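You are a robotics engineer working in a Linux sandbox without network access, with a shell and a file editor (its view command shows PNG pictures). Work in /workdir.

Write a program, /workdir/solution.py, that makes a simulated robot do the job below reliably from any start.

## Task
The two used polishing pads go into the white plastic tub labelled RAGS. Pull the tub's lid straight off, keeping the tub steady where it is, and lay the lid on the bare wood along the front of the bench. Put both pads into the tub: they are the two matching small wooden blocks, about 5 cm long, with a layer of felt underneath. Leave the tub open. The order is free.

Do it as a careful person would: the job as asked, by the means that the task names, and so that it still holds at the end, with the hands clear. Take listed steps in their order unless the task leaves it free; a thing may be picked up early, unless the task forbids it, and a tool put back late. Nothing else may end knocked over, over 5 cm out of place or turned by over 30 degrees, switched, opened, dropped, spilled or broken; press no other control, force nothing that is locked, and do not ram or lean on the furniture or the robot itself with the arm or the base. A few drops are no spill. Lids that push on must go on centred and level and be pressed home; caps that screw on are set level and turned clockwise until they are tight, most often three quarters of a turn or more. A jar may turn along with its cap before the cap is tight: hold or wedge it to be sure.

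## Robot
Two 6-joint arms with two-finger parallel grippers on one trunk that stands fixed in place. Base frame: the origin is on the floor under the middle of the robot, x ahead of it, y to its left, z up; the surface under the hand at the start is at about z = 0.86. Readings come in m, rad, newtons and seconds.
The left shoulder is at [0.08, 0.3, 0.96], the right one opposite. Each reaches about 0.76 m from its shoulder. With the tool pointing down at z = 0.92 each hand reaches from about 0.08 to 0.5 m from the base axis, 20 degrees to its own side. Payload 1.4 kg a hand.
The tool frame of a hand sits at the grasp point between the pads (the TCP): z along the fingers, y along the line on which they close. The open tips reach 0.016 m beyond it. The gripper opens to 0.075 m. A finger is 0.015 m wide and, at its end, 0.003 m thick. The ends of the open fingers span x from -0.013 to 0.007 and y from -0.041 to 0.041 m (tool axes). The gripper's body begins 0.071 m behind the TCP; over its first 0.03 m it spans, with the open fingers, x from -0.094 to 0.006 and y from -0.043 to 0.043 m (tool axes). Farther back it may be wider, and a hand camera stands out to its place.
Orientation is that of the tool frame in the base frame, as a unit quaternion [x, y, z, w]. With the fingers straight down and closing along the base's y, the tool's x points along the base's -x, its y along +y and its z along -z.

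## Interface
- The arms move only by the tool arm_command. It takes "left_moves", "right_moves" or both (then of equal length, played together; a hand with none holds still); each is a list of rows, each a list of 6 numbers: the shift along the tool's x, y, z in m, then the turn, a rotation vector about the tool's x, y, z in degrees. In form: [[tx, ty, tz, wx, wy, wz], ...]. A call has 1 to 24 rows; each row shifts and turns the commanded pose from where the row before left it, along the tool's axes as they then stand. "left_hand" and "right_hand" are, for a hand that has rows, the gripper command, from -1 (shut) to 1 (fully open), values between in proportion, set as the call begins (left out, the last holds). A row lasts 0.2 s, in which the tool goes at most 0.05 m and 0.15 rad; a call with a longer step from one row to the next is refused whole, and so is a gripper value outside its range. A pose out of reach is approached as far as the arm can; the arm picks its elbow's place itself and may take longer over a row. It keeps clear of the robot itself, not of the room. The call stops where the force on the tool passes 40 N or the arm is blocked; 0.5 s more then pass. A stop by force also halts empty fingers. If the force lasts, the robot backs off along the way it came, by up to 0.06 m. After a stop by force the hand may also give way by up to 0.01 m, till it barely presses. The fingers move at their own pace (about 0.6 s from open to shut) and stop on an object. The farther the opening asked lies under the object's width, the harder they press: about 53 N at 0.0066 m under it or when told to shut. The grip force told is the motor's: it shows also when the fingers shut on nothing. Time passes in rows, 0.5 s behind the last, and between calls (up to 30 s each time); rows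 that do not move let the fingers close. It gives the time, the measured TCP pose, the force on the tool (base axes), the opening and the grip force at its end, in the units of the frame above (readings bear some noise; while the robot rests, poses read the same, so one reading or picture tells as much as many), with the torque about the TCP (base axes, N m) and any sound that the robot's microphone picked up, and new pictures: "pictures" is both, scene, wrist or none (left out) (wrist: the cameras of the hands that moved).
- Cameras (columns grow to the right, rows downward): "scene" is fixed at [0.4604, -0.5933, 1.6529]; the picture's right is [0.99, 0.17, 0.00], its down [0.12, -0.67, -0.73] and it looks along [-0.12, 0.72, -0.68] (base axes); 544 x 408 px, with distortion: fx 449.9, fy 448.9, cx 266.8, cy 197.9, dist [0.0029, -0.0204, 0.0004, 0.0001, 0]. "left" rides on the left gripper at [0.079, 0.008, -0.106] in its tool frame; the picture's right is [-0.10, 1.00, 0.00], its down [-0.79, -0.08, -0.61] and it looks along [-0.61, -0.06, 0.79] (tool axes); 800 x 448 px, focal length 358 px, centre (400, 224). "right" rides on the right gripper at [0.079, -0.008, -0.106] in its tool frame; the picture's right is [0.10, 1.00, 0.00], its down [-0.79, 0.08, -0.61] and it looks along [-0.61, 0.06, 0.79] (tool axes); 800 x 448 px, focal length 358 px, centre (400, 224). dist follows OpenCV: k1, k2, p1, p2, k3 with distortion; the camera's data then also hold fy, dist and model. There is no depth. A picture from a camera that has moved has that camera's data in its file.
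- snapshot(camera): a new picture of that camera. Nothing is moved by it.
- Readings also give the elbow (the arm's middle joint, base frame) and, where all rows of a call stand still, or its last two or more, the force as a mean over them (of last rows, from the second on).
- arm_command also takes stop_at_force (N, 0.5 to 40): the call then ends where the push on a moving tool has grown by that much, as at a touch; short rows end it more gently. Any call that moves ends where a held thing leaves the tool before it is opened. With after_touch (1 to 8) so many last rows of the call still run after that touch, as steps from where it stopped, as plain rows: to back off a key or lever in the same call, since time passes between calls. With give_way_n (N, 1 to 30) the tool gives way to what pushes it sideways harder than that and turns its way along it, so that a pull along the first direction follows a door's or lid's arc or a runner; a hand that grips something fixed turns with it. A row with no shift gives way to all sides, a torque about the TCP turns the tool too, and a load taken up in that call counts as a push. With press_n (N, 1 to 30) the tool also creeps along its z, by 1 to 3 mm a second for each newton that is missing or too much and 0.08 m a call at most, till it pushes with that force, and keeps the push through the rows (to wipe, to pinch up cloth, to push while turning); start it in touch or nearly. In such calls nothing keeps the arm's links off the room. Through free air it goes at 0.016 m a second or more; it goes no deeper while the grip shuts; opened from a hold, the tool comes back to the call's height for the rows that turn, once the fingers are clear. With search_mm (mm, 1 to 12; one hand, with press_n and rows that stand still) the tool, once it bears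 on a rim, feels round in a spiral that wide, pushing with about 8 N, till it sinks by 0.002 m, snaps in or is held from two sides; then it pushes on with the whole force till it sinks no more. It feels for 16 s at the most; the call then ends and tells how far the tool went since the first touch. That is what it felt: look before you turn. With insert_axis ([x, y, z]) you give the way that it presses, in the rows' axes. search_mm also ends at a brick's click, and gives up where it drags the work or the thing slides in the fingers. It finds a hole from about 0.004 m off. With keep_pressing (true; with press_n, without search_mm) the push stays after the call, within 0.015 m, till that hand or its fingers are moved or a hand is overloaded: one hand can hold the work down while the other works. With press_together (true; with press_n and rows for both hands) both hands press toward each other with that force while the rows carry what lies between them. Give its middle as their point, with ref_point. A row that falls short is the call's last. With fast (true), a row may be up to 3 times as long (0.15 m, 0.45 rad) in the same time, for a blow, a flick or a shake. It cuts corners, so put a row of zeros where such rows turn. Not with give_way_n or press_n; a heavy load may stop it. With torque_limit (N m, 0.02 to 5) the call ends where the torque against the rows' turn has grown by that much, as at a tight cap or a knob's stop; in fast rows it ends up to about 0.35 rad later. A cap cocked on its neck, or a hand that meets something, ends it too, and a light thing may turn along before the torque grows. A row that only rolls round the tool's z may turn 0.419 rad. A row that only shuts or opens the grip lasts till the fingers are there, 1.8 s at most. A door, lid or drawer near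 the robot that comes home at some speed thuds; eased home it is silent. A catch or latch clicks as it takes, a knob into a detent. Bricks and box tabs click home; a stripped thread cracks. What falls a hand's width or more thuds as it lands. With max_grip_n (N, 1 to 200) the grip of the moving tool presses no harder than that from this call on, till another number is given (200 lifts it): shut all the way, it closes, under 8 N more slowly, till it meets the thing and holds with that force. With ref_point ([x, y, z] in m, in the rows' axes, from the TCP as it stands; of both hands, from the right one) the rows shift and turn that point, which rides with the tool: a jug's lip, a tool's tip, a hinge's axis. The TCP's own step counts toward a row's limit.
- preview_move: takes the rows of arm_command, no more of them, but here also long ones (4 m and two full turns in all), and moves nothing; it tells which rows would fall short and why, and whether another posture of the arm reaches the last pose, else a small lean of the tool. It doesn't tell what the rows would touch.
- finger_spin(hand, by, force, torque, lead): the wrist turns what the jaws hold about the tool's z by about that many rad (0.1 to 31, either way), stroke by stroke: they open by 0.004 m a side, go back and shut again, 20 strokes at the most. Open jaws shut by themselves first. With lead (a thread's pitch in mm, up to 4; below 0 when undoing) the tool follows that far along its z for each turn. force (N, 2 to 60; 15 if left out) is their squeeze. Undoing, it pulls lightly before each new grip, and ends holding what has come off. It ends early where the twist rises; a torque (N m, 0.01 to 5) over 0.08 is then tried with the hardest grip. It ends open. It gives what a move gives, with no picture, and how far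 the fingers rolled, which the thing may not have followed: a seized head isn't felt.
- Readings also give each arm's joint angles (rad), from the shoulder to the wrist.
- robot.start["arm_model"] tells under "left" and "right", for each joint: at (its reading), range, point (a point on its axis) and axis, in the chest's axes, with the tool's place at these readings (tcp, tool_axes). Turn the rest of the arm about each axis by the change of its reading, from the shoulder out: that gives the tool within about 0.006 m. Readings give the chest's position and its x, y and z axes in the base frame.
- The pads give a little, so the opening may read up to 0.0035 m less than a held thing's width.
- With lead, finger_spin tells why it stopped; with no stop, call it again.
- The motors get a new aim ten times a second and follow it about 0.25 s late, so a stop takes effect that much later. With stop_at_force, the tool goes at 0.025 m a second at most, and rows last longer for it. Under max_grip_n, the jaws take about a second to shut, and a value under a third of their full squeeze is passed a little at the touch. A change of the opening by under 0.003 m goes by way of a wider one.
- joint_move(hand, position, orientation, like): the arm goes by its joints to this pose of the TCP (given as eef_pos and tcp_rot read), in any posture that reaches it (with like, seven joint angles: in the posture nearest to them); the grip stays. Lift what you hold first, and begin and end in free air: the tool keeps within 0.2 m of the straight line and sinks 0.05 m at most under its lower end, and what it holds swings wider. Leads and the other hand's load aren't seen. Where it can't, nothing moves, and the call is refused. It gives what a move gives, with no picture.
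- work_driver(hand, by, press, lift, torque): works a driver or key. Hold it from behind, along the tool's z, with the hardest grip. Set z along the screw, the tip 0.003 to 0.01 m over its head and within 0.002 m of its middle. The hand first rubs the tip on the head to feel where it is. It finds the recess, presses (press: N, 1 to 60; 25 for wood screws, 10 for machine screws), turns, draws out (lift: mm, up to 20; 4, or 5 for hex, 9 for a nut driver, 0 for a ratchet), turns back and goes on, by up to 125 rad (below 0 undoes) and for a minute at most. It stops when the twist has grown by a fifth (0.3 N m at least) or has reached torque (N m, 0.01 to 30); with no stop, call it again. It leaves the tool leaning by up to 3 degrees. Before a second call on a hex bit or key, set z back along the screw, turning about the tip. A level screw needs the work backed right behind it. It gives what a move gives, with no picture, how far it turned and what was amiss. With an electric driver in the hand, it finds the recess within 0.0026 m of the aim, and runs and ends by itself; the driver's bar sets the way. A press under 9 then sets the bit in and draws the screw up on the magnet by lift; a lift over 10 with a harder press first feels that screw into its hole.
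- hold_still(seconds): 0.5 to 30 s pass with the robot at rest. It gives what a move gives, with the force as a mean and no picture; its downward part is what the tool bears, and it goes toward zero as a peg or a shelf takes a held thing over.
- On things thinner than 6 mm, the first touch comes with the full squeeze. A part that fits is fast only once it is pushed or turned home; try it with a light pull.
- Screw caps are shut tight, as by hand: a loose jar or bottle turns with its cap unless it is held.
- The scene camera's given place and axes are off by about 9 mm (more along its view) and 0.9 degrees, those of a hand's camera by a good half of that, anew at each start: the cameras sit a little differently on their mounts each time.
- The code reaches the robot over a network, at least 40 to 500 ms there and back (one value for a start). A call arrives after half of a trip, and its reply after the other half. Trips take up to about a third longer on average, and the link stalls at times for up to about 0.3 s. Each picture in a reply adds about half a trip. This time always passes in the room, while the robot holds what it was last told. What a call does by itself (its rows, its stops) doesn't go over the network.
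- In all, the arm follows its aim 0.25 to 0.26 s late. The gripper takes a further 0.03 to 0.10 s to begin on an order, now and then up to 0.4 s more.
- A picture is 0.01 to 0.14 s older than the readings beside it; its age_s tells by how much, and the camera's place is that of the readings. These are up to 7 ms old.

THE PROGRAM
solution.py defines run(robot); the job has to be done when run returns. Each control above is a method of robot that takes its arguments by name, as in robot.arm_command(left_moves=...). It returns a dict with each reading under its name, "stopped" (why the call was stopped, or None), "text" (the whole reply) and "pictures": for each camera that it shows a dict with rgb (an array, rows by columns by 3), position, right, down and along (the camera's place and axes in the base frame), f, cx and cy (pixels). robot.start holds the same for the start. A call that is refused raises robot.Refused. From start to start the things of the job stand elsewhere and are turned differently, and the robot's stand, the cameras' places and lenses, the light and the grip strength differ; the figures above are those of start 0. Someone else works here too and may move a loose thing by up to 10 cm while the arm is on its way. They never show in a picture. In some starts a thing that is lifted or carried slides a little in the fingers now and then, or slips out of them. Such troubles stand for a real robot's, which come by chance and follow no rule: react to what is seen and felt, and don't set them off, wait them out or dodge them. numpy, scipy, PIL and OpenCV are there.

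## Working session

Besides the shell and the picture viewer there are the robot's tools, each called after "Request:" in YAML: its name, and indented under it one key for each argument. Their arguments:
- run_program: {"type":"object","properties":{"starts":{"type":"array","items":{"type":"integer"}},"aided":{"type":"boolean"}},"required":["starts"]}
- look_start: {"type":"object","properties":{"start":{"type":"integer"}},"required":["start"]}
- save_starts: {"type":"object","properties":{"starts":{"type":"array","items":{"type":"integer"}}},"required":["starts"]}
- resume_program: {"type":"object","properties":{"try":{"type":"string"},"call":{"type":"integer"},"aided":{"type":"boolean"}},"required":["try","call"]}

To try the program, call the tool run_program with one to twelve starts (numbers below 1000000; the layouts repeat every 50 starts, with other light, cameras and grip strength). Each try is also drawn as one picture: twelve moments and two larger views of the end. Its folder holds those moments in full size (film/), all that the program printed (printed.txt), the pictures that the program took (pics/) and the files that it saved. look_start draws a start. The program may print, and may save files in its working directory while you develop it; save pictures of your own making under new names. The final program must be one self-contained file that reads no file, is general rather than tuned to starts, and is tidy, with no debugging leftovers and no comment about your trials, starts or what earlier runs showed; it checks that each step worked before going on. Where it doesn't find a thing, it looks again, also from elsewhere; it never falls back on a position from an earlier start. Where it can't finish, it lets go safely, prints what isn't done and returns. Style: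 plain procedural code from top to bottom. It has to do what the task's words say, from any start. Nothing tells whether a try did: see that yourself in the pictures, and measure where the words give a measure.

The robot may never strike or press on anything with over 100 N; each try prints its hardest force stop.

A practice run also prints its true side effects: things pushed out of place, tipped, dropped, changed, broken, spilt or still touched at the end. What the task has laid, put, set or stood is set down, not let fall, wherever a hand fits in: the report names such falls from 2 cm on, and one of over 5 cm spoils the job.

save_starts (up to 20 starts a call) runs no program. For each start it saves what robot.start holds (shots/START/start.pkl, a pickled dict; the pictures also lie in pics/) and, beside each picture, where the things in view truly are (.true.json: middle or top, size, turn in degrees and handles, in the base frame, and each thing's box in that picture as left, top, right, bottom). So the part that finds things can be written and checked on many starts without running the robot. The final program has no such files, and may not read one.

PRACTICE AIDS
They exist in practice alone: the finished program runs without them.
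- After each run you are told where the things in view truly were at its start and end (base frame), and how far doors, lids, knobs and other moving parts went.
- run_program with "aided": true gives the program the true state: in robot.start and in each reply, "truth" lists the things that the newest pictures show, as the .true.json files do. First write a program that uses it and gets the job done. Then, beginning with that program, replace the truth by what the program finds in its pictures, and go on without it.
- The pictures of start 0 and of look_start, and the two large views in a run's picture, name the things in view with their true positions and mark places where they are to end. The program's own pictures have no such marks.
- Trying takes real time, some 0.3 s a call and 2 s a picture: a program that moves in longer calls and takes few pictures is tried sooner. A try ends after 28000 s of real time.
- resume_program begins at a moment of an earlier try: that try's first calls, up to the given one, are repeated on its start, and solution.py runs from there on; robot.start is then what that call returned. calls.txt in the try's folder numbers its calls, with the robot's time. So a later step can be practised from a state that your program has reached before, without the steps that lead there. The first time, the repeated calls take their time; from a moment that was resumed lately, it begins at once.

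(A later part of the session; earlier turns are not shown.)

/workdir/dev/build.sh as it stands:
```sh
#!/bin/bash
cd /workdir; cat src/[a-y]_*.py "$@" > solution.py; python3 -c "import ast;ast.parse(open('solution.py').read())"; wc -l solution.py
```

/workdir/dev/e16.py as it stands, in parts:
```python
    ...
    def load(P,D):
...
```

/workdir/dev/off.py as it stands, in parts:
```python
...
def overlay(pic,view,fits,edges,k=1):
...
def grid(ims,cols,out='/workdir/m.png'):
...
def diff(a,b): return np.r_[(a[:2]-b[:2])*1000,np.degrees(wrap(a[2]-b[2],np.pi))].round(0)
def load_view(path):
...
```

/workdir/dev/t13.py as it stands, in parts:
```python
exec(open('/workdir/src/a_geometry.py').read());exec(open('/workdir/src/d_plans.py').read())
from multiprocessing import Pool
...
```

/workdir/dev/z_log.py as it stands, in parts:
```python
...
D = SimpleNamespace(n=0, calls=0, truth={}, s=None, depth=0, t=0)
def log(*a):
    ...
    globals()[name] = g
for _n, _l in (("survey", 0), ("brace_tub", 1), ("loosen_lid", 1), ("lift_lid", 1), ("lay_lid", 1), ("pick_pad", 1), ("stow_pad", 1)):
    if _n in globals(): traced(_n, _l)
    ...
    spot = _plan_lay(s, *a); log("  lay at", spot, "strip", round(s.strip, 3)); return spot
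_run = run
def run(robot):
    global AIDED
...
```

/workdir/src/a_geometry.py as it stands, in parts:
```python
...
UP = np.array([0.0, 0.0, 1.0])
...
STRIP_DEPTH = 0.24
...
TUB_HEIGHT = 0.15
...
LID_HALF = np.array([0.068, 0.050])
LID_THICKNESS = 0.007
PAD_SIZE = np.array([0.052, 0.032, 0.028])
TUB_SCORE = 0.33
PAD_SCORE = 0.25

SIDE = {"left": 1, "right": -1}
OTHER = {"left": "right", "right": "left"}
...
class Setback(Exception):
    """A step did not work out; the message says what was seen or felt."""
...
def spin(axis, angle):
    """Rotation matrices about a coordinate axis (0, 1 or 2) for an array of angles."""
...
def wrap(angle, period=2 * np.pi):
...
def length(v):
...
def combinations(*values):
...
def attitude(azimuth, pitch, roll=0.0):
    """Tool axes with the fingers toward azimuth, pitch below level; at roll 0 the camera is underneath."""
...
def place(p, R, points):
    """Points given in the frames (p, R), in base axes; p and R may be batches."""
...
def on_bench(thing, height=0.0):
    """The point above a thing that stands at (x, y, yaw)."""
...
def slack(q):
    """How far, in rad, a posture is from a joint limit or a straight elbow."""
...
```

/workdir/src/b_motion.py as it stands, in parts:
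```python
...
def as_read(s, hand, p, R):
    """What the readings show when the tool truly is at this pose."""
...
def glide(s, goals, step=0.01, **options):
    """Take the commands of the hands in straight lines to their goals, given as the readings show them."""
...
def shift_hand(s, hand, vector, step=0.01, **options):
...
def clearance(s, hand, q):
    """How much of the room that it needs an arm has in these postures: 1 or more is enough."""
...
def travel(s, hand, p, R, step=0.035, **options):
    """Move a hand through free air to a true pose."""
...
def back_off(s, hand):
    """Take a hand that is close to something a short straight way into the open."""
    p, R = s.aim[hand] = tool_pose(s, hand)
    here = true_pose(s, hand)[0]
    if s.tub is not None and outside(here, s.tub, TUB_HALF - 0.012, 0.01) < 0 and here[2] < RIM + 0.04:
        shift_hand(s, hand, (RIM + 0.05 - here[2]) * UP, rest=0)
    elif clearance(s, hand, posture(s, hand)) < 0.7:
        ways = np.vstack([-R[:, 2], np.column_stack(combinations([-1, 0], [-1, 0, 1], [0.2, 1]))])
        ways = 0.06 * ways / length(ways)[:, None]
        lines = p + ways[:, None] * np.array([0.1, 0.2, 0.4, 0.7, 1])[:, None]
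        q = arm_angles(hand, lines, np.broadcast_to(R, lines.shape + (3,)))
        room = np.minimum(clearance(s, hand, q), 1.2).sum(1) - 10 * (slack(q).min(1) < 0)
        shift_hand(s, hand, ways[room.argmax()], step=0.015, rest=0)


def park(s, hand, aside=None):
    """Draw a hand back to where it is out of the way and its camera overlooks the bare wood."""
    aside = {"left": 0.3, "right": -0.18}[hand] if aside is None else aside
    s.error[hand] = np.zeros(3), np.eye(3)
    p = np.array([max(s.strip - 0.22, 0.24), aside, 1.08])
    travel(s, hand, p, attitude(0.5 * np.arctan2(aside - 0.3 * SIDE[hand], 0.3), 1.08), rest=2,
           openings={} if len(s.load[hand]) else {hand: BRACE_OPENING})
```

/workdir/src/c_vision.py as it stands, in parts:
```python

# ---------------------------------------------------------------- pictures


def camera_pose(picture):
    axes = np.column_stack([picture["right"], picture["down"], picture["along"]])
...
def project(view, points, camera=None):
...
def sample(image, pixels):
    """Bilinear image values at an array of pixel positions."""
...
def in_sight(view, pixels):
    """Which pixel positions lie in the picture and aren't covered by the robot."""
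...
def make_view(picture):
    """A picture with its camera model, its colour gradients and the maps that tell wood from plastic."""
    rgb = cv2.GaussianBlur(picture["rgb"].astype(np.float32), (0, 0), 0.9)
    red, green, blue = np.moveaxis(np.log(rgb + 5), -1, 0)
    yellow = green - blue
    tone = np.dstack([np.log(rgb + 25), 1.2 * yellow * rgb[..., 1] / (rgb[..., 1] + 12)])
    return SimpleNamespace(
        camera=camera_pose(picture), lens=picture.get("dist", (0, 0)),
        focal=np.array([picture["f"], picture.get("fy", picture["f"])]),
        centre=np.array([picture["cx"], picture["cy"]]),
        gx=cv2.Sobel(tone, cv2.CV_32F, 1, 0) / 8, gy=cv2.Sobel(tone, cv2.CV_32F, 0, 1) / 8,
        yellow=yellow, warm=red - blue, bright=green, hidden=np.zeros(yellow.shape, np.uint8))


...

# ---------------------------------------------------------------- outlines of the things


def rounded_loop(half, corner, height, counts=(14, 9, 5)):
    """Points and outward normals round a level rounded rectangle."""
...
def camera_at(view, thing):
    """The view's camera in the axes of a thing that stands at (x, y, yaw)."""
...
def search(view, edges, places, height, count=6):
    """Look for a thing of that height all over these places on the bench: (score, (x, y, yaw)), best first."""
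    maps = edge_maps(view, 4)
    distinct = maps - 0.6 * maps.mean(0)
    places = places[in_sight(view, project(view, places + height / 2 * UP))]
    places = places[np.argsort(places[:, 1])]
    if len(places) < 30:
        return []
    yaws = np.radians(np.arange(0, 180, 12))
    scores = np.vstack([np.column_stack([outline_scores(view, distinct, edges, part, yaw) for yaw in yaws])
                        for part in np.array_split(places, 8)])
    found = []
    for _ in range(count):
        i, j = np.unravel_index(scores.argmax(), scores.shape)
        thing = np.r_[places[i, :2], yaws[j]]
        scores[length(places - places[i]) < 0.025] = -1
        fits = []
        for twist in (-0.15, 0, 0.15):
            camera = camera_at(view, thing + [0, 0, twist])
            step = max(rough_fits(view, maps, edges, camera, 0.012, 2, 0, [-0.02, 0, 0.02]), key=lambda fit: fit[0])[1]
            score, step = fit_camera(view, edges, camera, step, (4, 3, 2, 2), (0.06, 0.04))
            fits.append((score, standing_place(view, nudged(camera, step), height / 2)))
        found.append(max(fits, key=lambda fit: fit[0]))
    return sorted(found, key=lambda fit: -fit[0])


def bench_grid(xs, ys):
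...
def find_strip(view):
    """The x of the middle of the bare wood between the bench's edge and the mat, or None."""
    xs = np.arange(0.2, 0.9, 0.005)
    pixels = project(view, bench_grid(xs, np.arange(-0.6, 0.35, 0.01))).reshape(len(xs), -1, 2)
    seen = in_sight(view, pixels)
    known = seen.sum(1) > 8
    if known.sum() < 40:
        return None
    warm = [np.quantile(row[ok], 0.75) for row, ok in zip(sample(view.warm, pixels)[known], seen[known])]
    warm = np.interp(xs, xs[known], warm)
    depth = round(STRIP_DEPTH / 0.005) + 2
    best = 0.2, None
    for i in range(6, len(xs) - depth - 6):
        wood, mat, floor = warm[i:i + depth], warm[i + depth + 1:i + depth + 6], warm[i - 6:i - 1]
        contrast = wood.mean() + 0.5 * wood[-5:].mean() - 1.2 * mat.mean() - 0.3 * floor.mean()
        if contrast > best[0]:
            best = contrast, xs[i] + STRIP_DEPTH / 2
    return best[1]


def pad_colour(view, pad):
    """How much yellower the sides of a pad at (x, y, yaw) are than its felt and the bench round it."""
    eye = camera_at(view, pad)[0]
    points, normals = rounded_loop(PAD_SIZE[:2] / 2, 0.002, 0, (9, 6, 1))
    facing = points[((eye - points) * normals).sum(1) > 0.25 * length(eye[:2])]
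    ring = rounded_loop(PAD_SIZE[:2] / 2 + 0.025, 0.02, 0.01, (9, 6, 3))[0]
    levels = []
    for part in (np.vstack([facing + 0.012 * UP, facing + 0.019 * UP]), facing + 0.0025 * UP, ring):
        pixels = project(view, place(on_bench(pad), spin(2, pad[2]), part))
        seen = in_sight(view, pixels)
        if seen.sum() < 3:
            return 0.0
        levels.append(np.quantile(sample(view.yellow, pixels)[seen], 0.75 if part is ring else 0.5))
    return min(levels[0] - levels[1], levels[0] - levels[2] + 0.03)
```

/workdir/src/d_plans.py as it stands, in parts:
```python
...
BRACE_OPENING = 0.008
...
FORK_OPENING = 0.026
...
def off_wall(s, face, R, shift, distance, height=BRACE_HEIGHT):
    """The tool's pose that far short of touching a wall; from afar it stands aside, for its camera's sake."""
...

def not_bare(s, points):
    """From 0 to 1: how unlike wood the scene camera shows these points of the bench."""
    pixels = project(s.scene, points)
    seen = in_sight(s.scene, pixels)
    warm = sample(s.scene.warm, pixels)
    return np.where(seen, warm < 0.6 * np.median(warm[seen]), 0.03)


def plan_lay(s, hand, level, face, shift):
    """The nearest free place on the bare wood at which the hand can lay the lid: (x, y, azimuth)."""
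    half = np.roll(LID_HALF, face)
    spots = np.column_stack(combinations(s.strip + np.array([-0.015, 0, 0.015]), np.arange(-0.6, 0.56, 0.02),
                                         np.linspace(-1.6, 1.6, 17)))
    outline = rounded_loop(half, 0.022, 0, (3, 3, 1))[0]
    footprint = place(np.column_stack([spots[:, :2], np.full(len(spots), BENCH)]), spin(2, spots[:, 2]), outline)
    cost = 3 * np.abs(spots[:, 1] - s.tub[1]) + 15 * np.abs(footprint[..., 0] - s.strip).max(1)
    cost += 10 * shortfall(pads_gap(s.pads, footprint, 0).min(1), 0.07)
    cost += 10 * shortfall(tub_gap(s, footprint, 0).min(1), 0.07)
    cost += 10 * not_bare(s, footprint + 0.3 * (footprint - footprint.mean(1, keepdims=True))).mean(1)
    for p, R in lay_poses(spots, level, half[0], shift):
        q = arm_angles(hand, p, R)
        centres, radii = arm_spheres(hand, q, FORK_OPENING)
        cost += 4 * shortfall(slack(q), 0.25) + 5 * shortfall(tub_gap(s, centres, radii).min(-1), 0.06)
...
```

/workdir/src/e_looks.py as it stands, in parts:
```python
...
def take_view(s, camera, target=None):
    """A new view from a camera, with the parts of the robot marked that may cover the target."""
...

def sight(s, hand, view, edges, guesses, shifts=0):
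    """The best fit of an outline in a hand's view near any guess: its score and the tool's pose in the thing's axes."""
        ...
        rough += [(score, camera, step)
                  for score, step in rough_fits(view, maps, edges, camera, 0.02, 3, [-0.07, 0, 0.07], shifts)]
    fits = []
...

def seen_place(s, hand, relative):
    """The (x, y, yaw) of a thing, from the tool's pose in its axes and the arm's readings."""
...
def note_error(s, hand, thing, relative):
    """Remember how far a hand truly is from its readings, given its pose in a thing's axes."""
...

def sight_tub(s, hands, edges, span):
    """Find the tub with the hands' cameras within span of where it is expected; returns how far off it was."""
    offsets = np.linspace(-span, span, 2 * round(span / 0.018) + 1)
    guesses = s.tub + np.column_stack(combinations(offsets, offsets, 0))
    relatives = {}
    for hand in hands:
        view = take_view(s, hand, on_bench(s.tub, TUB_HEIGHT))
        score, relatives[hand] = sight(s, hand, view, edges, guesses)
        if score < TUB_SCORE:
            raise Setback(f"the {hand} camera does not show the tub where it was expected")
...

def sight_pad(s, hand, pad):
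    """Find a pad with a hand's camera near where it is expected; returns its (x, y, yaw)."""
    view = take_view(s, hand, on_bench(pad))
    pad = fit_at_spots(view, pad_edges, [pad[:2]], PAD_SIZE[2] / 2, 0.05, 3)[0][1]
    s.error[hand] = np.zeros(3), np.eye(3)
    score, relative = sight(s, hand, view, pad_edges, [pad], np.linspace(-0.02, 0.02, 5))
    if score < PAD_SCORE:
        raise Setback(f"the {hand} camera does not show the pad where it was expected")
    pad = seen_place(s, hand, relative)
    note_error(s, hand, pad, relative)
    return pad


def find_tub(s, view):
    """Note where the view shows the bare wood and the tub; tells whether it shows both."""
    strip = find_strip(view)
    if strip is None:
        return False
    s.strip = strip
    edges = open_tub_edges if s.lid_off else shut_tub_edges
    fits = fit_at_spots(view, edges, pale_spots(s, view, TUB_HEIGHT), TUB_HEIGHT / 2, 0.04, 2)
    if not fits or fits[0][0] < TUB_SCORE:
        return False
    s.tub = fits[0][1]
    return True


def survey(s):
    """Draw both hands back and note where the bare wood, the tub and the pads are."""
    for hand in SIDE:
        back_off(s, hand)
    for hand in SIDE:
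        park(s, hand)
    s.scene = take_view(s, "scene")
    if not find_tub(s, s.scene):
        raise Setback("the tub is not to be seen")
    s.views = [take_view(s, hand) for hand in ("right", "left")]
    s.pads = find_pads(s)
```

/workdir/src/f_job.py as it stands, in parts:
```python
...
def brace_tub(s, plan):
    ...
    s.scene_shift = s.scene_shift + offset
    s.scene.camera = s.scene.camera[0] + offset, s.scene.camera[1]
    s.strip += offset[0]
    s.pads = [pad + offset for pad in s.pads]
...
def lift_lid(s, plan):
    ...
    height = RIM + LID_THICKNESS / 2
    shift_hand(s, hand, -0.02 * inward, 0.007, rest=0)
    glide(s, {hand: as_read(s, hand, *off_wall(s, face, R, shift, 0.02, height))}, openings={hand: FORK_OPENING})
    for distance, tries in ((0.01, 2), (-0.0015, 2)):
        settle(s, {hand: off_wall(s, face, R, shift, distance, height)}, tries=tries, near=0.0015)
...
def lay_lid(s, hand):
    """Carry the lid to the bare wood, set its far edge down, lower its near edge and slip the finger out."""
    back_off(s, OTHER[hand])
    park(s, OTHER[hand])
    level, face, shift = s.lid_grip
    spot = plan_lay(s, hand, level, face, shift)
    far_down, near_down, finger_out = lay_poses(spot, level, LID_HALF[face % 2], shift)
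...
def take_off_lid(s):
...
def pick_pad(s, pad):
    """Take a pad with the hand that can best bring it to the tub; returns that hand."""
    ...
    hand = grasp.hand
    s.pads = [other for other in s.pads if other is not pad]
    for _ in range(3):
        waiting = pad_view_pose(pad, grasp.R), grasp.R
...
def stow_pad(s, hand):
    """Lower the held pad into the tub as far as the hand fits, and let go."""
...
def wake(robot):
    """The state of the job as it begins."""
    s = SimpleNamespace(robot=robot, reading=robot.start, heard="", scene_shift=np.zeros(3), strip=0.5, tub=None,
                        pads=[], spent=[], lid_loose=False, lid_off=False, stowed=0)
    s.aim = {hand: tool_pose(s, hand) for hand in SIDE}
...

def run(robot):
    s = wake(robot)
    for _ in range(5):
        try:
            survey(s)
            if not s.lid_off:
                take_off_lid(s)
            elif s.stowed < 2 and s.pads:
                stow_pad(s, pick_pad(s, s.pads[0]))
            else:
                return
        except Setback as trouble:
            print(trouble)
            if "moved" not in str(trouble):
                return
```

```bash
cd /workdir; python3 - <<'EOF'
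p='src/c_vision.py';t=open(p).read()
t=t.replace('''

# ---------------------------------------------------------------- outlines of the things''','''

def hide_tub(view, tub):
    """Mark the pixels that are covered by the tub."""
    loops = [rounded_loop(LID_HALF + 0.004, 0.022, height)[0] for height in (0, TUB_HEIGHT + LID_THICKNESS)]
    pixels = np.clip(project(view, place(on_bench(tub), spin(2, tub[2]), np.vstack(loops))), -4000, 4000)
    cv2.fillConvexPoly(view.hidden, cv2.convexHull(pixels.astype(np.int32)), 1)


# ---------------------------------------------------------------- outlines of the things''')
open(p,'w').write(t)
EOF
cat > dev/t26.py <<'EOF'
exec(open('/workdir/dev/off.py').read())
def feats(view,pad):
    eye = camera_at(view, pad)[0]
    points, normals = rounded_loop(PAD_SIZE[:2] / 2, 0.002, 0, (9, 6, 1))
    facing = points[((eye - points) * normals).sum(1) > 0.25 * length(eye[:2])]
    ring = rounded_loop(PAD_SIZE[:2] / 2 + 0.03, 0.02, 0.01, (9, 6, 3))[0]
    top=rounded_loop(PAD_SIZE[:2]/2-0.008,0.002,0.028,(5,3,1))[0]
    L=[]
    for part in (np.vstack([facing + 0.012 * UP, facing + 0.019 * UP]), facing + 0.0025 * UP, top):
        u = project(view, place(on_bench(pad), spin(2, pad[2]), part))
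        L.append([np.median(sample(m,u)) for m in (view.yellow,view.warm-view.yellow,view.bright)])
    return np.array(L)
for f in sorted(glob.glob(sys.argv[1])):
    d=pickle.load(open(f,'rb'))
    if d['camera']=='right' and d['stage']=='survey':
        s,v,d,T=load_view(f);hide_tub(v,s.tub);t0=time.time()
        P=bench_grid(s.strip+np.arange(-0.14,0.16,0.005),np.arange(-0.5,0.3,0.005))
        u=project(v,P[np.abs(P[:,0]-s.strip)<0.08]);u=u[in_sight(v,u)][None]
        wood=np.array([np.median(sample(m,u)) for m in (v.yellow,v.warm-v.yellow,v.bright)])
        fits=search(v,pad_edges,P,0.028)
        pads=[T[k] for k in ('felt oil pad','felt wax pad')][:]
        o=f[14:-4]+f' st={s.stowed} {time.time()-t0:.1f}s'
        for a,b in fits[:4]:
            e=min([diff(b,p) for p in pads],key=lambda e:length(e[:2]));F=feats(v,b)-wood
            o+=f"\n   {'PAD' if length(e[:2])<45 else 'no '} {a:.2f} {e if length(e[:2])<45 else b} side {F[0].round(2)} felt {F[1].round(2)} top {F[2].round(2)}"
        if not s.lid_off or s.stowed==2: print(o)
EOF
OMP_NUM_THREADS=1 python3 dev/t26.py '/workdir/runs/02[78]_*/v*.pkl'
```

```text
027_start1/v03 st=0 1.0s
   PAD 0.49 [19. 15.  5.] side [ 0.38  0.14 -0.62] felt [-0.16 -0.13 -0.35] top [0.13 0.   0.11]
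   PAD 0.44 [28. 16.  6.] side [ 0.38  0.14 -0.61] felt [ 0.04 -0.04 -0.47] top [ 0.11 -0.01  0.17]
   PAD 0.40 [17. 13.  5.] side [ 0.18  0.08 -0.59] felt [-0.08 -0.06 -0.53] top [ 0.13 -0.    0.1 ]
   PAD 0.23 [-5. 24. 46.] side [ 0.01  0.02 -0.27] felt [-0.01  0.01 -0.06] top [ 0.38  0.14 -0.64]
027_start11/v03 st=0 1.0s
   PAD 0.37 [-10.  10.  -2.] side [ 0.05  0.04 -0.4 ] felt [-0.1  -0.08 -0.33] top [ 0.06 -0.02  0.29]
   no  0.23 [ 0.583 -0.474  2.097] side [-0.4  -0.3  -0.93] felt [-0.26 -0.19 -0.81] top [-0.18 -0.14 -0.96]
   no  0.22 [ 0.597 -0.194  1.201] side [-0.39 -0.31 -0.81] felt [-0.36 -0.27 -0.9 ] top [-0.19 -0.22  0.07]
   no  0.21 [ 0.6   -0.219  1.947] side [-0.39 -0.3  -0.83] felt [-0.38 -0.29 -0.86] top [-0.22 -0.24 -0.13]
027_start11/v21 st=2 1.0s
   no  0.24 [ 0.614  0.145 -0.003] side [-0.34 -0.28 -0.97] felt [-0.31 -0.23 -0.74] top [-0.28 -0.26 -0.29]
   no  0.23 [ 0.589 -0.215  1.048] side [-0.38 -0.29 -0.92] felt [-0.2  -0.15 -0.78] top [-0.21 -0.22  0.1 ]
   no  0.21 [ 0.584 -0.391  1.734] side [-0.4  -0.32 -1.03] felt [-0.33 -0.23 -0.96] top [-0.37 -0.29 -1.24]
   no  0.20 [ 0.581 -0.472  2.097] side [-0.39 -0.31 -0.98] felt [-0.29 -0.16 -0.9 ] top [-0.21 -0.19 -1.02]
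027_start2/v03 st=0 1.1s
   PAD 0.53 [-16. -15.  -1.] side [ 0.05  0.03 -0.52] felt [-0.02 -0.02 -0.62] top [0.14 0.01 0.05]
   PAD 0.52 [-29.  -7.  -1.] side [ 0.22  0.06 -0.66] felt [-0.01 -0.02 -0.53] top [ 0.05 -0.03  0.21]
   no  0.34 [ 0.69  -0.316  1.89 ] side [-0.2  -0.25 -0.79] felt [-0.33 -0.24 -0.79] top [-0.08 -0.58  0.2 ]
   no  0.31 [ 0.68 -0.24  2.37] side [-0.36 -0.27 -0.74] felt [-0.24 -0.23 -0.71] top [-0.39 -0.32  0.11]
027_start3/v03 st=0 1.1s
   PAD 0.48 [-15.   6.   5.] side [ 0.02  0.03 -0.61] felt [-0.05 -0.04 -0.46] top [-0.01 -0.07  0.29]
   PAD 0.48 [-25.   8.   7.] side [ 0.22  0.07 -0.5 ] felt [ 0.01 -0.03 -0.51] top [ 0.03 -0.06  0.23]
   no  0.34 [0.58  0.284 0.057] side [0.07 0.   0.03] felt [ 0.06  0.01 -0.64] top [0.15 0.01 0.15]
   no  0.25 [0.631 0.266 1.532] side [ 0.   -0.11  0.44] felt [ 0.13  0.04 -0.17] top [0.2  0.03 0.15]
027_start3/v21 st=2 1.1s
   no  0.36 [0.597 0.229 1.614] side [ 0.15  0.09 -0.77] felt [-0.17 -0.06 -1.13] top [ 0.04 -0.09  0.35]
   no  0.34 [0.596 0.228 1.535] side [ 0.15  0.09 -0.8 ] felt [-0.21 -0.11 -1.16] top [ 0.04 -0.1   0.36]
   no  0.28 [0.566 0.257 1.667] side [ 0.06  0.02 -0.93] felt [ 0.07  0.01 -0.01] top [ 0.12  0.03 -0.12]
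   no  0.28 [0.566 0.251 1.672] side [ 0.03  0.01 -0.98] felt [0.07 0.   0.  ] top [ 0.18  0.07 -0.28]
027_start5/v03 st=0 1.1s
   PAD 0.43 [10. 20. -4.] side [ 0.51  0.17 -0.74] felt [ 0.06 -0.07 -0.7 ] top [ 0.02 -0.03  0.27]
   no  0.28 [ 0.644 -0.206  1.204] side [-0.35 -0.28 -0.93] felt [-0.37 -0.28 -0.94] top [-0.16 -0.2   0.17]
   no  0.24 [ 0.564 -0.481  0.572] side [-0.38 -0.29 -1.11] felt [-0.18 -0.09 -0.9 ] top [-0.05 -0.13 -1.71]
   no  0.23 [ 0.606 -0.358  1.732] side [-0.37 -0.3  -1.13] felt [-0.38 -0.3  -1.09] top [-0.35 -0.26 -1.61]
027_start5/v21 st=2 1.0s
   no  0.26 [ 0.634 -0.207  1.195] side [-0.33 -0.27 -1.06] felt [-0.33 -0.29 -1.03] top [-0.14 -0.2   0.07]
   no  0.26 [ 0.553 -0.475  0.569] side [-0.34 -0.28 -1.2 ] felt [-0.07 -0.04 -1.05] top [-0.01 -0.13 -1.8 ]
   no  0.25 [ 0.571 -0.414  1.728] side [-0.35 -0.29 -0.98] felt [-0.3  -0.21 -1.05] top [-0.34 -0.28 -1.34]
   no  0.23 [ 0.586 -0.372  2.051] side [-0.36 -0.3  -1.27] felt [-0.31 -0.28 -0.97] top [-0.32 -0.23 -1.55]
028_start0/v03 st=0 0.9s
   PAD 0.51 [-34. -14.   1.] side [ 0.17  0.03 -0.71] felt [ 0.01 -0.01 -0.45] top [0.11 0.   0.07]
   PAD 0.51 [-27. -22.   5.] side [ 0.15  0.08 -0.61] felt [-0.06 -0.06 -0.59] top [ 0.19  0.04 -0.07]
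   no  0.23 [ 0.622 -0.448  1.932] side [-0.37 -0.29 -1.07] felt [-0.16 -0.07 -1.06] top [-0.21 -0.18 -1.16]
   no  0.23 [ 0.619 -0.38   1.725] side [-0.38 -0.29 -0.93] felt [-0.28 -0.21 -1.09] top [-0.36 -0.29 -1.35]
028_start11/v03 st=0 1.0s
   PAD 0.36 [-10.  10.   6.] side [ 0.13  0.08 -0.41] felt [-0.09 -0.05 -0.35] top [ 0.06 -0.02  0.3 ]
   no  0.23 [ 0.576 -0.488  1.95 ] side [-0.41 -0.3  -1.01] felt [-0.1  -0.05 -0.14] top [-0.05 -0.13 -1.18]
   no  0.23 [ 0.59  -0.216  1.047] side [-0.4  -0.3  -0.86] felt [-0.19 -0.1  -0.66] top [-0.23 -0.24  0.19]
   no  0.22 [ 0.584 -0.37   2.093] side [-0.41 -0.32 -1.06] felt [-0.17 -0.09 -0.52] top [-0.38 -0.27 -1.31]
028_start3/v03 st=0 1.0s
   PAD 0.46 [-25.   8.   7.] side [ 0.23  0.07 -0.51] felt [ 0.01 -0.03 -0.5 ] top [ 0.03 -0.06  0.24]
   PAD 0.46 [-14.   6.   4.] side [ 0.04  0.04 -0.57] felt [-0.05 -0.04 -0.51] top [-0.01 -0.07  0.3 ]
   no  0.36 [0.593 0.226 1.672] side [ 0.13  0.07 -0.71] felt [-0.21 -0.11 -1.11] top [-0.   -0.1   0.43]
   no  0.34 [0.58  0.286 0.15 ] side [0.07 0.   0.01] felt [ 0.07  0.02 -0.55] top [0.15 0.01 0.14]
```

```bash
cd /workdir; cat > dev/t27.py <<'EOF'
exec(open('/workdir/dev/off.py').read())
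ims=[]
for f in sys.argv[1:]:
    s,v,d,T=load_view(f'/workdir/runs/{f}.pkl');hide_tub(v,s.tub)
    ims.append(overlay(d['pic'],v,[T['felt oil pad'],T['felt wax pad']],pad_edges))
grid(ims,2)
EOF
OMP_NUM_THREADS=1 python3 dev/t27.py 027_start5/v03 027_start11/v03 027_start3/v21 027_start2/v03
```

```text
(no output)
```

View /workdir/m.png

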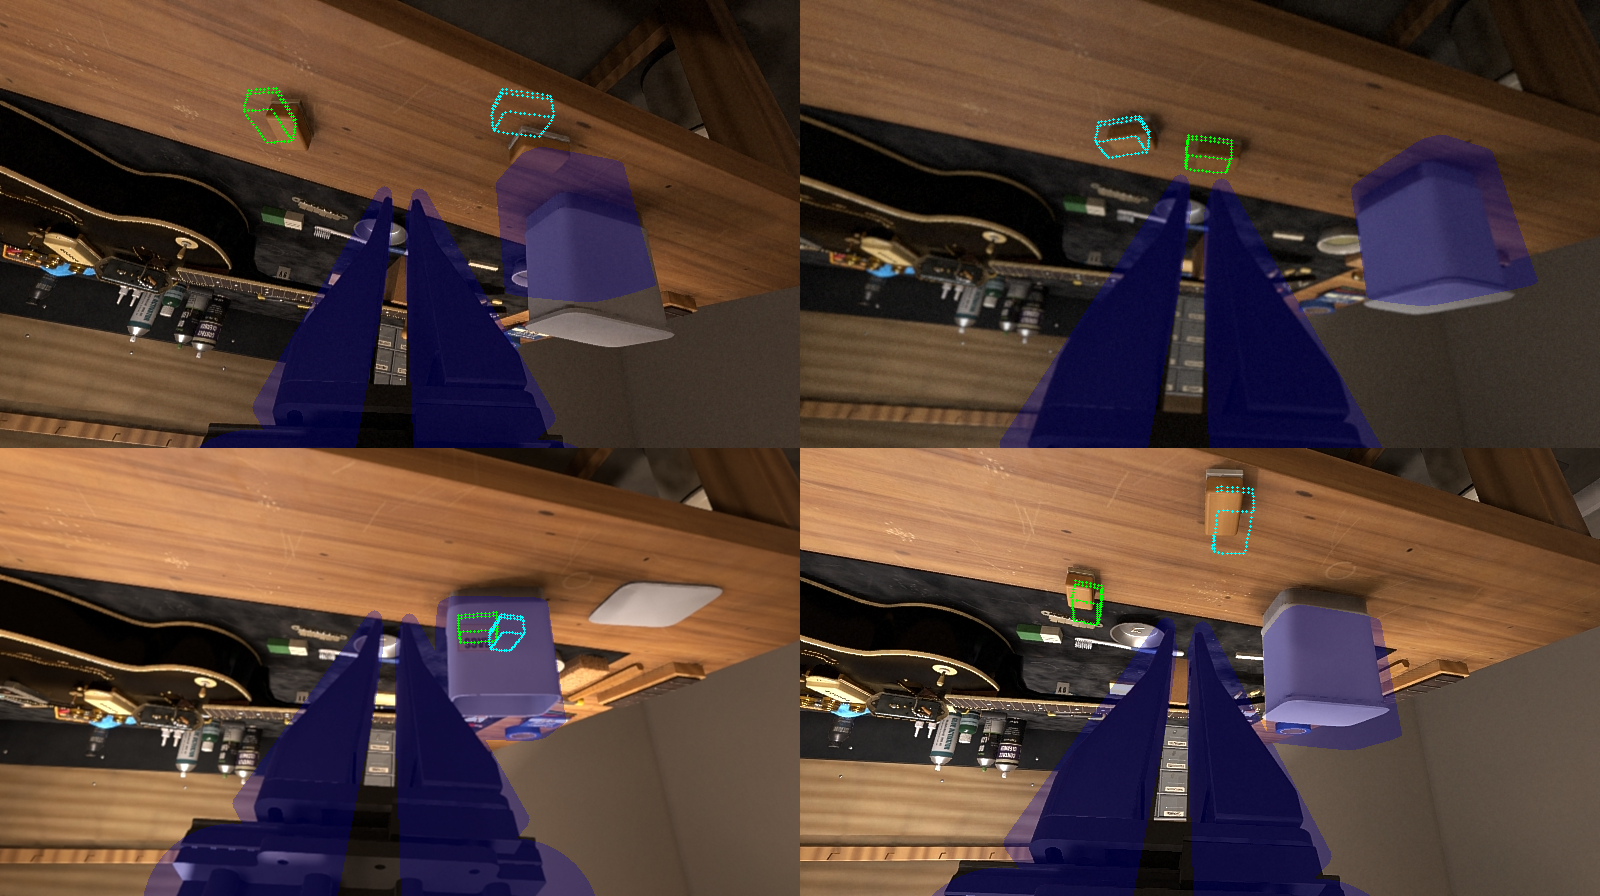

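```bash
cd /workdir; python3 - <<'EOF'
p='src/c_vision.py';t=open(p).read()
i=t.index('def pad_colour')
t=t[:i]+'''def wood_colour(s, view):
    """The median yellowness, warmth and brightness of the bare wood in a view."""
    pixels = project(view, bench_grid(s.strip + np.linspace(-0.08, 0.08, 9), np.arange(-0.5, 0.4, 0.02)))
    seen = in_sight(view, pixels)
    return np.median(sample(view.colour, pixels)[seen] if seen.any() else view.colour.reshape(-1, 3), axis=0)


def padlike(view, wood, places):
    """Which places show a wooden top and, toward the camera, a wooden side that is darker or yellower."""
    toward = (view.camera[0] - places) * [1, 1, 0]
    toward /= length(toward)[:, None]
    points = places[:, None] + toward[:, None] * np.c_[[0, -0.008, 0.018]] + np.outer([0.027, 0.027, 0.015], UP)
    top, beyond, side = np.moveaxis(sample(view.colour, project(view, points)) - wood, 1, 0)
    wooden = np.min([top[:, WARM], beyond[:, WARM], side[:, WARM]], 0) > -0.3 * wood[WARM]
    return wooden & (side[:, YELLOW] + 0.5 * (top[:, BRIGHT] - side[:, BRIGHT]) > 0.1)


def find_pads(s, view, places):
    """The pads that a view shows at these places on the bench, as (x, y, yaw), the likeliest first."""
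    wood = wood_colour(s, view)
    pads = []
    for score, pad in search(view, pad_edges, places[padlike(view, wood, places)], PAD_SIZE[2]):
        on_mat = pad[0] > s.strip + STRIP_DEPTH / 2
        if score > PAD_SCORE + 0.12 * on_mat and all(length((pad - other)[:2]) > 0.028 for other in pads):
            pads.append(pad)
    return pads
'''
t=t.replace("yellow=yellow, warm=red - blue, bright=green, hidden","colour=np.dstack([yellow, red - blue, green]), hidden")
t=t.replace("zip(sample(view.warm, pixels)[known], seen[known])","zip(sample(view.colour, pixels)[known, :, WARM], seen[known])")
t=t.replace('''    if len(places) < 30:
        return []
''','''    if len(places) < 8:
        return []
''')
t=t.replace('''        thing = np.r_[places[i, :2], yaws[j]]
''','''        if scores[i, j] < 0:
            break
        thing = np.r_[places[i, :2], yaws[j]]
''')
t=t.replace("# ---------------------------------------------------------------- pictures\n","# ---------------------------------------------------------------- pictures\n\nYELLOW, WARM, BRIGHT = range(3)\n")
open(p,'w').write(t)

p='src/a_geometry.py';t=open(p).read()
t=t.replace("TUB_SCORE = 0.33\nPAD_SCORE = 0.25\n","TUB_SCORE = 0.38\nLID_SCORE = 0.5\nPAD_SCORE = 0.28\n")
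open(p,'w').write(t)

p='src/d_plans.py';t=open(p).read()
old=t[t.index('def not_bare'):t.index('def plan_lay')]
new='''def not_bare(s, points):
    """From 0 to 1: how unlike bare wood the latest views show these points of the bench."""
    doubt = np.full(points.shape[:-1], 0.03)
    for view in s.views:
        pixels = project(view, points)
        strange = sample(view.colour, pixels)[..., WARM] < 0.6 * wood_colour(s, view)[WARM]
        doubt = np.where(in_sight(view, pixels), strange, doubt)
    return doubt


'''
t=t.replace(old,new);open(p,'w').write(t)

p='src/b_motion.py';t=open(p).read()
t=t.replace("room = np.minimum(clearance(s, hand, q), 1.2).sum(1) - 10 * (slack(q).min(1) < 0)","room = np.minimum(clearance(s, hand, q), 1.2).sum(1) + 5 * ways @ [-1, SIDE[hand], 0] - 10 * (slack(q).min(1) < 0)")
i=t.index('def park')
t=t[:i]+'''def forget_error(s, hand):
    s.error[hand] = np.zeros(3), np.eye(3)


def park(s, hand):
    """Draw a hand back from the bench, out of the scene camera's way."""
    back_off(s, hand)
    forget_error(s, hand)
    p = np.array([0.25, 0.43 * SIDE[hand], 1.06])
    if length(s.aim[hand][0] - p) > 0.03:
        travel(s, hand, p, attitude(0.5 * SIDE[hand], 0.95))
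'''
open(p,'w').write(t)

p='src/e_looks.py';t=open(p).read()
i=t.index('def sight_pad')
t=t[:i]+'''def sight_pad(s, hand, pad):
    """Find a pad with a hand's camera near where it is expected; returns its (x, y, yaw)."""
    view = take_view(s, hand, on_bench(pad))
    around = np.arange(-0.06, 0.06, 0.003)
    pads = find_pads(s, view, bench_grid(pad[0] + around, pad[1] + around))
    if pads:
        forget_error(s, hand)
        nearest = min(pads, key=lambda found: length((found - pad)[:2]))
        score, relative = sight(s, hand, view, pad_edges, [nearest], np.linspace(-0.03, 0.03, 7))
        if score > PAD_SCORE:
            pad = seen_place(s, hand, relative)
            note_error(s, hand, pad, relative)
            return pad
    raise Setback(f"the {hand} camera does not show the pad where it was expected")


def strip_grid(s, step):
    return bench_grid(s.strip + np.arange(-0.14, 0.17, step), np.arange(-0.7, 0.6, step))


def tub_outline(s):
    return open_tub_edges if s.lid_off else shut_tub_edges


def find_tub(s, view):
    """Note where a view shows the bare wood and the tub; tells whether it shows both."""
    strip = find_strip(view)
    if strip is None:
        return False
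    s.strip = strip
    fits = search(view, tub_outline(s), strip_grid(s, 0.01), TUB_HEIGHT, 8)
    if not fits or fits[0][0] < TUB_SCORE:
        return False
    s.tub = fits[0][1]
    hide_tub(view, s.tub)
    s.views = [view]
    return True


def overlook(s, hand, aside):
    """A view of the bare wood from a hand's camera, set right by the tub where that shows in it."""
    forget_error(s, hand)
    p = np.array([max(s.strip - 0.22, 0.24), aside, 1.08])
    travel(s, hand, p, attitude(0.5 * np.arctan2(aside - 0.3 * SIDE[hand], 0.3), 1.08), rest=2,
           openings={hand: BRACE_OPENING})
    view = take_view(s, hand)
    if s.tub is not None:
        around = np.linspace(-0.04, 0.04, 5)
        score, (p, R) = sight(s, hand, view, tub_outline(s), s.tub + np.column_stack(combinations(around, around, 0)))
        if score > TUB_SCORE:
            p, R = on_bench(s.tub) + spin(2, s.tub[2]) @ p, spin(2, s.tub[2]) @ R
            view.camera = p + R @ s.mount[hand][0], R @ s.mount[hand][1]
            hide_tub(view, s.tub)
    return view


def overlooks(s):
    """Views of the bare wood from one place after the other, for as long as more are asked for."""
    for hand, aside in (("right", -0.18), ("left", 0.15), ("right", -0.42), ("left", 0.42)):
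        if not len(s.load[hand]):
            yield overlook(s, hand, aside)
            park(s, hand)


def look_for_tub(s):
    """Draw the empty hands back and find the tub, with the hands' cameras if the scene camera doesn't show it."""
    for hand in SIDE:
        back_off(s, hand)
    for hand in SIDE:
        if not len(s.load[hand]):
            park(s, hand)
    if not find_tub(s, take_view(s, "scene")) and not any(find_tub(s, view) for view in overlooks(s)):
        raise Setback("the tub is not to be seen")


def look_for_pads(s):
    """Note where the pads lie that aren't in the tub yet."""
    pads = []
    for view in overlooks(s):
        s.views.append(view)
        places = strip_grid(s, 0.005)
        for pad in find_pads(s, view, places[length(places - view.camera[0]) < 0.6]):
            if all(length((pad - other)[:2]) > 0.04 for other in pads):
                pads.append(pad)
        s.pads = pads
        if len(pads) + s.stowed >= 2:
            break
'''
open(p,'w').write(t)

p='src/f_job.py';t=open(p).read()
t=t.replace('''    s.scene.camera = s.scene.camera[0] + offset, s.scene.camera[1]
''','''    for view in s.views:
        view.camera = view.camera[0] + offset, view.camera[1]
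''')
t=t.replace('''    shift_hand(s, hand, -0.02 * inward, 0.007, rest=0)
    glide(s, {hand: as_read(s, hand, *off_wall(s, face, R, shift, 0.02, height))}, openings={hand: FORK_OPENING})
''','''    shift_hand(s, hand, -0.02 * inward, 0.007, rest=0)
    glide(s, {hand: as_read(s, hand, *off_wall(s, face, R, shift, 0.02, height))}, openings={hand: FORK_OPENING})
''')
t=t.replace('''    back_off(s, OTHER[hand])
    park(s, OTHER[hand])
''','''    park(s, OTHER[hand])
''')
t=t.replace('''    s.error[hand] = np.zeros(3), np.eye(3)
''','''    forget_error(s, hand)
''')
t=t.replace('''    s.pads = [other for other in s.pads if other is not pad]
''','''    park(s, OTHER[hand])
    s.pads = [other for other in s.pads if other is not pad]
''')
i=t.index('def run(robot)')
t=t[:i]+'''def run(robot):
    s = wake(robot)
    glide(s, {hand: (s.aim[hand][0] + 0.025 * UP, s.aim[hand][1]) for hand in SIDE}, rest=0)
    for _ in range(7):
        try:
            look_for_tub(s)
            if s.stowed == 2:
                return
            look_for_pads(s)
            if not s.lid_off:
                take_off_lid(s)
            elif s.pads:
                stow_pad(s, pick_pad(s, s.pads[0]))
            else:
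                return
        except Setback as trouble:
            print(trouble)
            if any(len(load) for load in s.load.values()):
                return
'''
t=t.replace("pads=[], spent=[],","views=[], pads=[], spent=[],")
open(p,'w').write(t)

p='dev/z_log.py';t=open(p).read()
t=t.replace('("survey", 0),','("look_for_tub", 0), ("look_for_pads", 0),')
t=t.replace('''_run = run
''','''_find_pads = find_pads
def find_pads(s, view, places):
    D.fits = None; pads = _find_pads(s, view, places)
    tr = [T(n) for n in ("felt oil pad", "felt wax pad") if T(n) is not None]
    def err(p):
        e = min([np.r_[(p - t)[:2] * 1000, np.degrees(wrap(p[2] - t[2], np.pi))].round() for t in tr] or [np.full(3, 999)], key=lambda e: length(e[:2]))
        return e if length(e[:2]) < 45 else f"FALSE{p.round(2)}"
    log(f"  v{D.n:02d} pads {len(pads)}:", *[f"{a:.2f}{err(b)}" for a, b in (D.fits or [])[:4]])
    return pads
_search = search
def search(view, edges, *a, **k):
    D.fits = _search(view, edges, *a, **k)
    if edges is not pad_edges and D.fits: log(f"  v{D.n:02d} search", edges.__name__, [round(float(a), 2) for a, b in D.fits[:3]], D.fits[0][1])
    return D.fits
_run = run
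''')
open(p,'w').write(t)
EOF
cat > dev/t26.py <<'EOF'
exec(open('/workdir/dev/off.py').read())
for f in sorted(glob.glob(sys.argv[1])):
    d=pickle.load(open(f,'rb'))
    if d['camera']=='right' and d['stage'] in('survey','look_for_pads'):
        s,v,d,T=load_view(f);t0=time.time();hand='right'
        if s.lid_off and s.stowed<2: continue
        around = np.linspace(-0.04, 0.04, 5)
        score, (p, R) = sight(s, hand, v, tub_outline(s), s.tub + np.column_stack(combinations(around, around, 0)))
        if score > TUB_SCORE:
            p, R = on_bench(s.tub) + spin(2, s.tub[2]) @ p, spin(2, s.tub[2]) @ R
            v.camera = p + R @ s.mount[hand][0], R @ s.mount[hand][1]
            hide_tub(v, s.tub)
        P=strip_grid(s,0.005);P=P[length(P-v.camera[0])<0.6];P=P[padlike(v,wood_colour(s,v),P)]
        fits=search(v,pad_edges,P,0.028)
        pads=[T[k] for k in ('felt oil pad','felt wax pad')][:]
        o=f[14:-4]+f' st={s.stowed} reg={score:.2f} tuberr={diff(s.tub,T["white tub"])} strip={find_strip(v)} n={len(P)} {time.time()-t0:.1f}s'
        for a,b in fits[:4]:
            e=min([diff(b,p) for p in pads],key=lambda e:length(e[:2]))
            o+=f" {'PAD' if length(e[:2])<45 else 'no'} {a:.2f}{e if length(e[:2])<45 else ''}"
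        print(o)
EOF
OMP_NUM_THREADS=1 python3 dev/t26.py '/workdir/runs/02[78]_*/v*.pkl'; dev/build.sh dev/z_log.py
```

```text
027_start1/v03 st=0 reg=0.53 tuberr=[-1.  9. -2.] strip=0.5100000000000002 n=1119 0.8s PAD 0.52[-3.  6. -2.] PAD 0.45[-3.  3. -3.] PAD 0.41[-1.  3.  6.] no 0.15
027_start11/v03 st=0 reg=0.54 tuberr=[-31.   0.   0.] strip=0.46500000000000014 n=1037 0.8s PAD 0.34[-18.  -3.  -1.] PAD 0.31[-14.  -6.  -2.] no 0.18 PAD 0.17[ 20.  11. -71.]
027_start11/v21 st=2 reg=0.55 tuberr=[-5. -2. -2.] strip=0.4500000000000001 n=833 0.7s no 0.21 no 0.19 no 0.17 no 0.17
027_start2/v03 st=0 reg=0.59 tuberr=[10. 11. -1.] strip=0.5200000000000002 n=738 0.7s PAD 0.54[ 9. 10. -2.] PAD 0.52[ 8.  7. -1.] PAD 0.49[ 8.  7. -3.] no 0.24
027_start3/v03 st=0 reg=0.52 tuberr=[-19.   1.   0.] strip=0.6200000000000002 n=1011 0.8s PAD 0.46[-16.   1.   6.] PAD 0.36[-11.  -3.   5.] PAD 0.21[-10. -17. -88.] no 0.18
027_start3/v21 st=2 reg=0.52 tuberr=[-7. -0. -0.] strip=0.5050000000000001 n=767 0.8s no 0.21 no 0.19 no 0.17 no 0.16
027_start5/v03 st=0 reg=0.24 tuberr=[ 12. -16.  -1.] strip=0.5550000000000002 n=1059 0.8s PAD 0.43[10. 20. -4.] no 0.34 no 0.28 no 0.21
027_start5/v21 st=2 reg=0.24 tuberr=[-6. -3. -3.] strip=0.5400000000000003 n=1206 0.8s no 0.29 no 0.28 no 0.27 no 0.23
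028_start0/v03 st=0 reg=0.39 tuberr=[-12. -16.   3.] strip=0.5250000000000001 n=1133 0.8s PAD 0.50[12. 14.  1.] PAD 0.49[14.  4.  2.] no 0.25 no 0.24
028_start11/v03 st=0 reg=0.52 tuberr=[-31.   0.   0.] strip=0.47000000000000014 n=1012 0.8s PAD 0.32[-9. -7.  6.] PAD 0.31[-19.  -2.  -0.] PAD 0.22[13.  7.  8.] no 0.19
028_start3/v03 st=0 reg=0.50 tuberr=[-19.   1.   0.] strip=0.6250000000000003 n=1042 0.8s PAD 0.46[-8.  2. -1.] PAD 0.36[-5. -2.  5.] PAD 0.28[-8. -0. 56.] PAD 0.21[-11. -13.  26.]
1371 solution.py
```

```bash
cd /workdir; python3 - <<'EOF'
p='src/e_looks.py';t=open(p).read()
t=t.replace("def sight(s, hand, view, edges, guesses, shifts=0):","def sight(s, hand, view, edges, guesses, reach=0.02, shifts=0):")
t=t.replace("camera, 0.02, 3, [-0.07, 0, 0.07], shifts)]","camera, reach, 3, [-0.08, -0.03, 0.03, 0.08], shifts)]")
t=t.replace("[nearest], np.linspace(-0.03, 0.03, 7))","[nearest], 0.012, np.linspace(-0.03, 0.03, 7))")
t=t.replace('''        around = np.linspace(-0.04, 0.04, 5)
        score, (p, R) = sight(s, hand, view, tub_outline(s), s.tub + np.column_stack(combinations(around, around, 0)))
''','''        score, (p, R) = sight(s, hand, view, tub_outline(s), nearby(s.tub, 0.04), 0.06)
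''')
t=t.replace('''    offsets = np.linspace(-span, span, 2 * round(span / 0.018) + 1)
    guesses = s.tub + np.column_stack(combinations(offsets, offsets, 0))
''','')
t=t.replace("sight(s, hand, view, edges, guesses)\n        if score < TUB","sight(s, hand, view, edges, nearby(s.tub, span), 0.028)\n        if score < TUB")
t=t.replace('''def sight_tub(''','''def nearby(thing, span):
    offsets = np.linspace(-span, span, 2 * round(span / 0.018) + 1)
    return thing + np.column_stack(combinations(offsets, offsets, 0))


def sight_tub(''')
open(p,'w').write(t)
EOF
sed -i 's/^        around = .*$//; s/s.tub + np.column_stack(combinations(around, around, 0)))/nearby(s.tub,0.04),0.06)/' dev/t26.py; OMP_NUM_THREADS=1 python3 dev/t26.py '/workdir/runs/02[78]_start[05]/v*.pkl'; dev/build.sh dev/z_log.py
```

```text
027_start5/v03 st=0 reg=0.56 tuberr=[ 12. -16.  -1.] strip=0.47000000000000014 n=615 1.2s PAD 0.43[  7. -12.  -2.] PAD 0.39[  6. -22.   1.] PAD 0.24[ -4. -20.  59.] no 0.21
027_start5/v21 st=2 reg=0.58 tuberr=[-6. -3. -3.] strip=0.4350000000000001 n=750 1.2s no 0.25 no 0.24 no 0.24 no 0.22
028_start0/v03 st=0 reg=0.59 tuberr=[-12. -16.   3.] strip=0.5200000000000002 n=757 1.1s PAD 0.50[ -5. -19.   2.] PAD 0.36[  1. -21.   9.] PAD 0.23[  1. -22. -40.] PAD 0.22[ 34.   1. -84.]
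1373 solution.py
```

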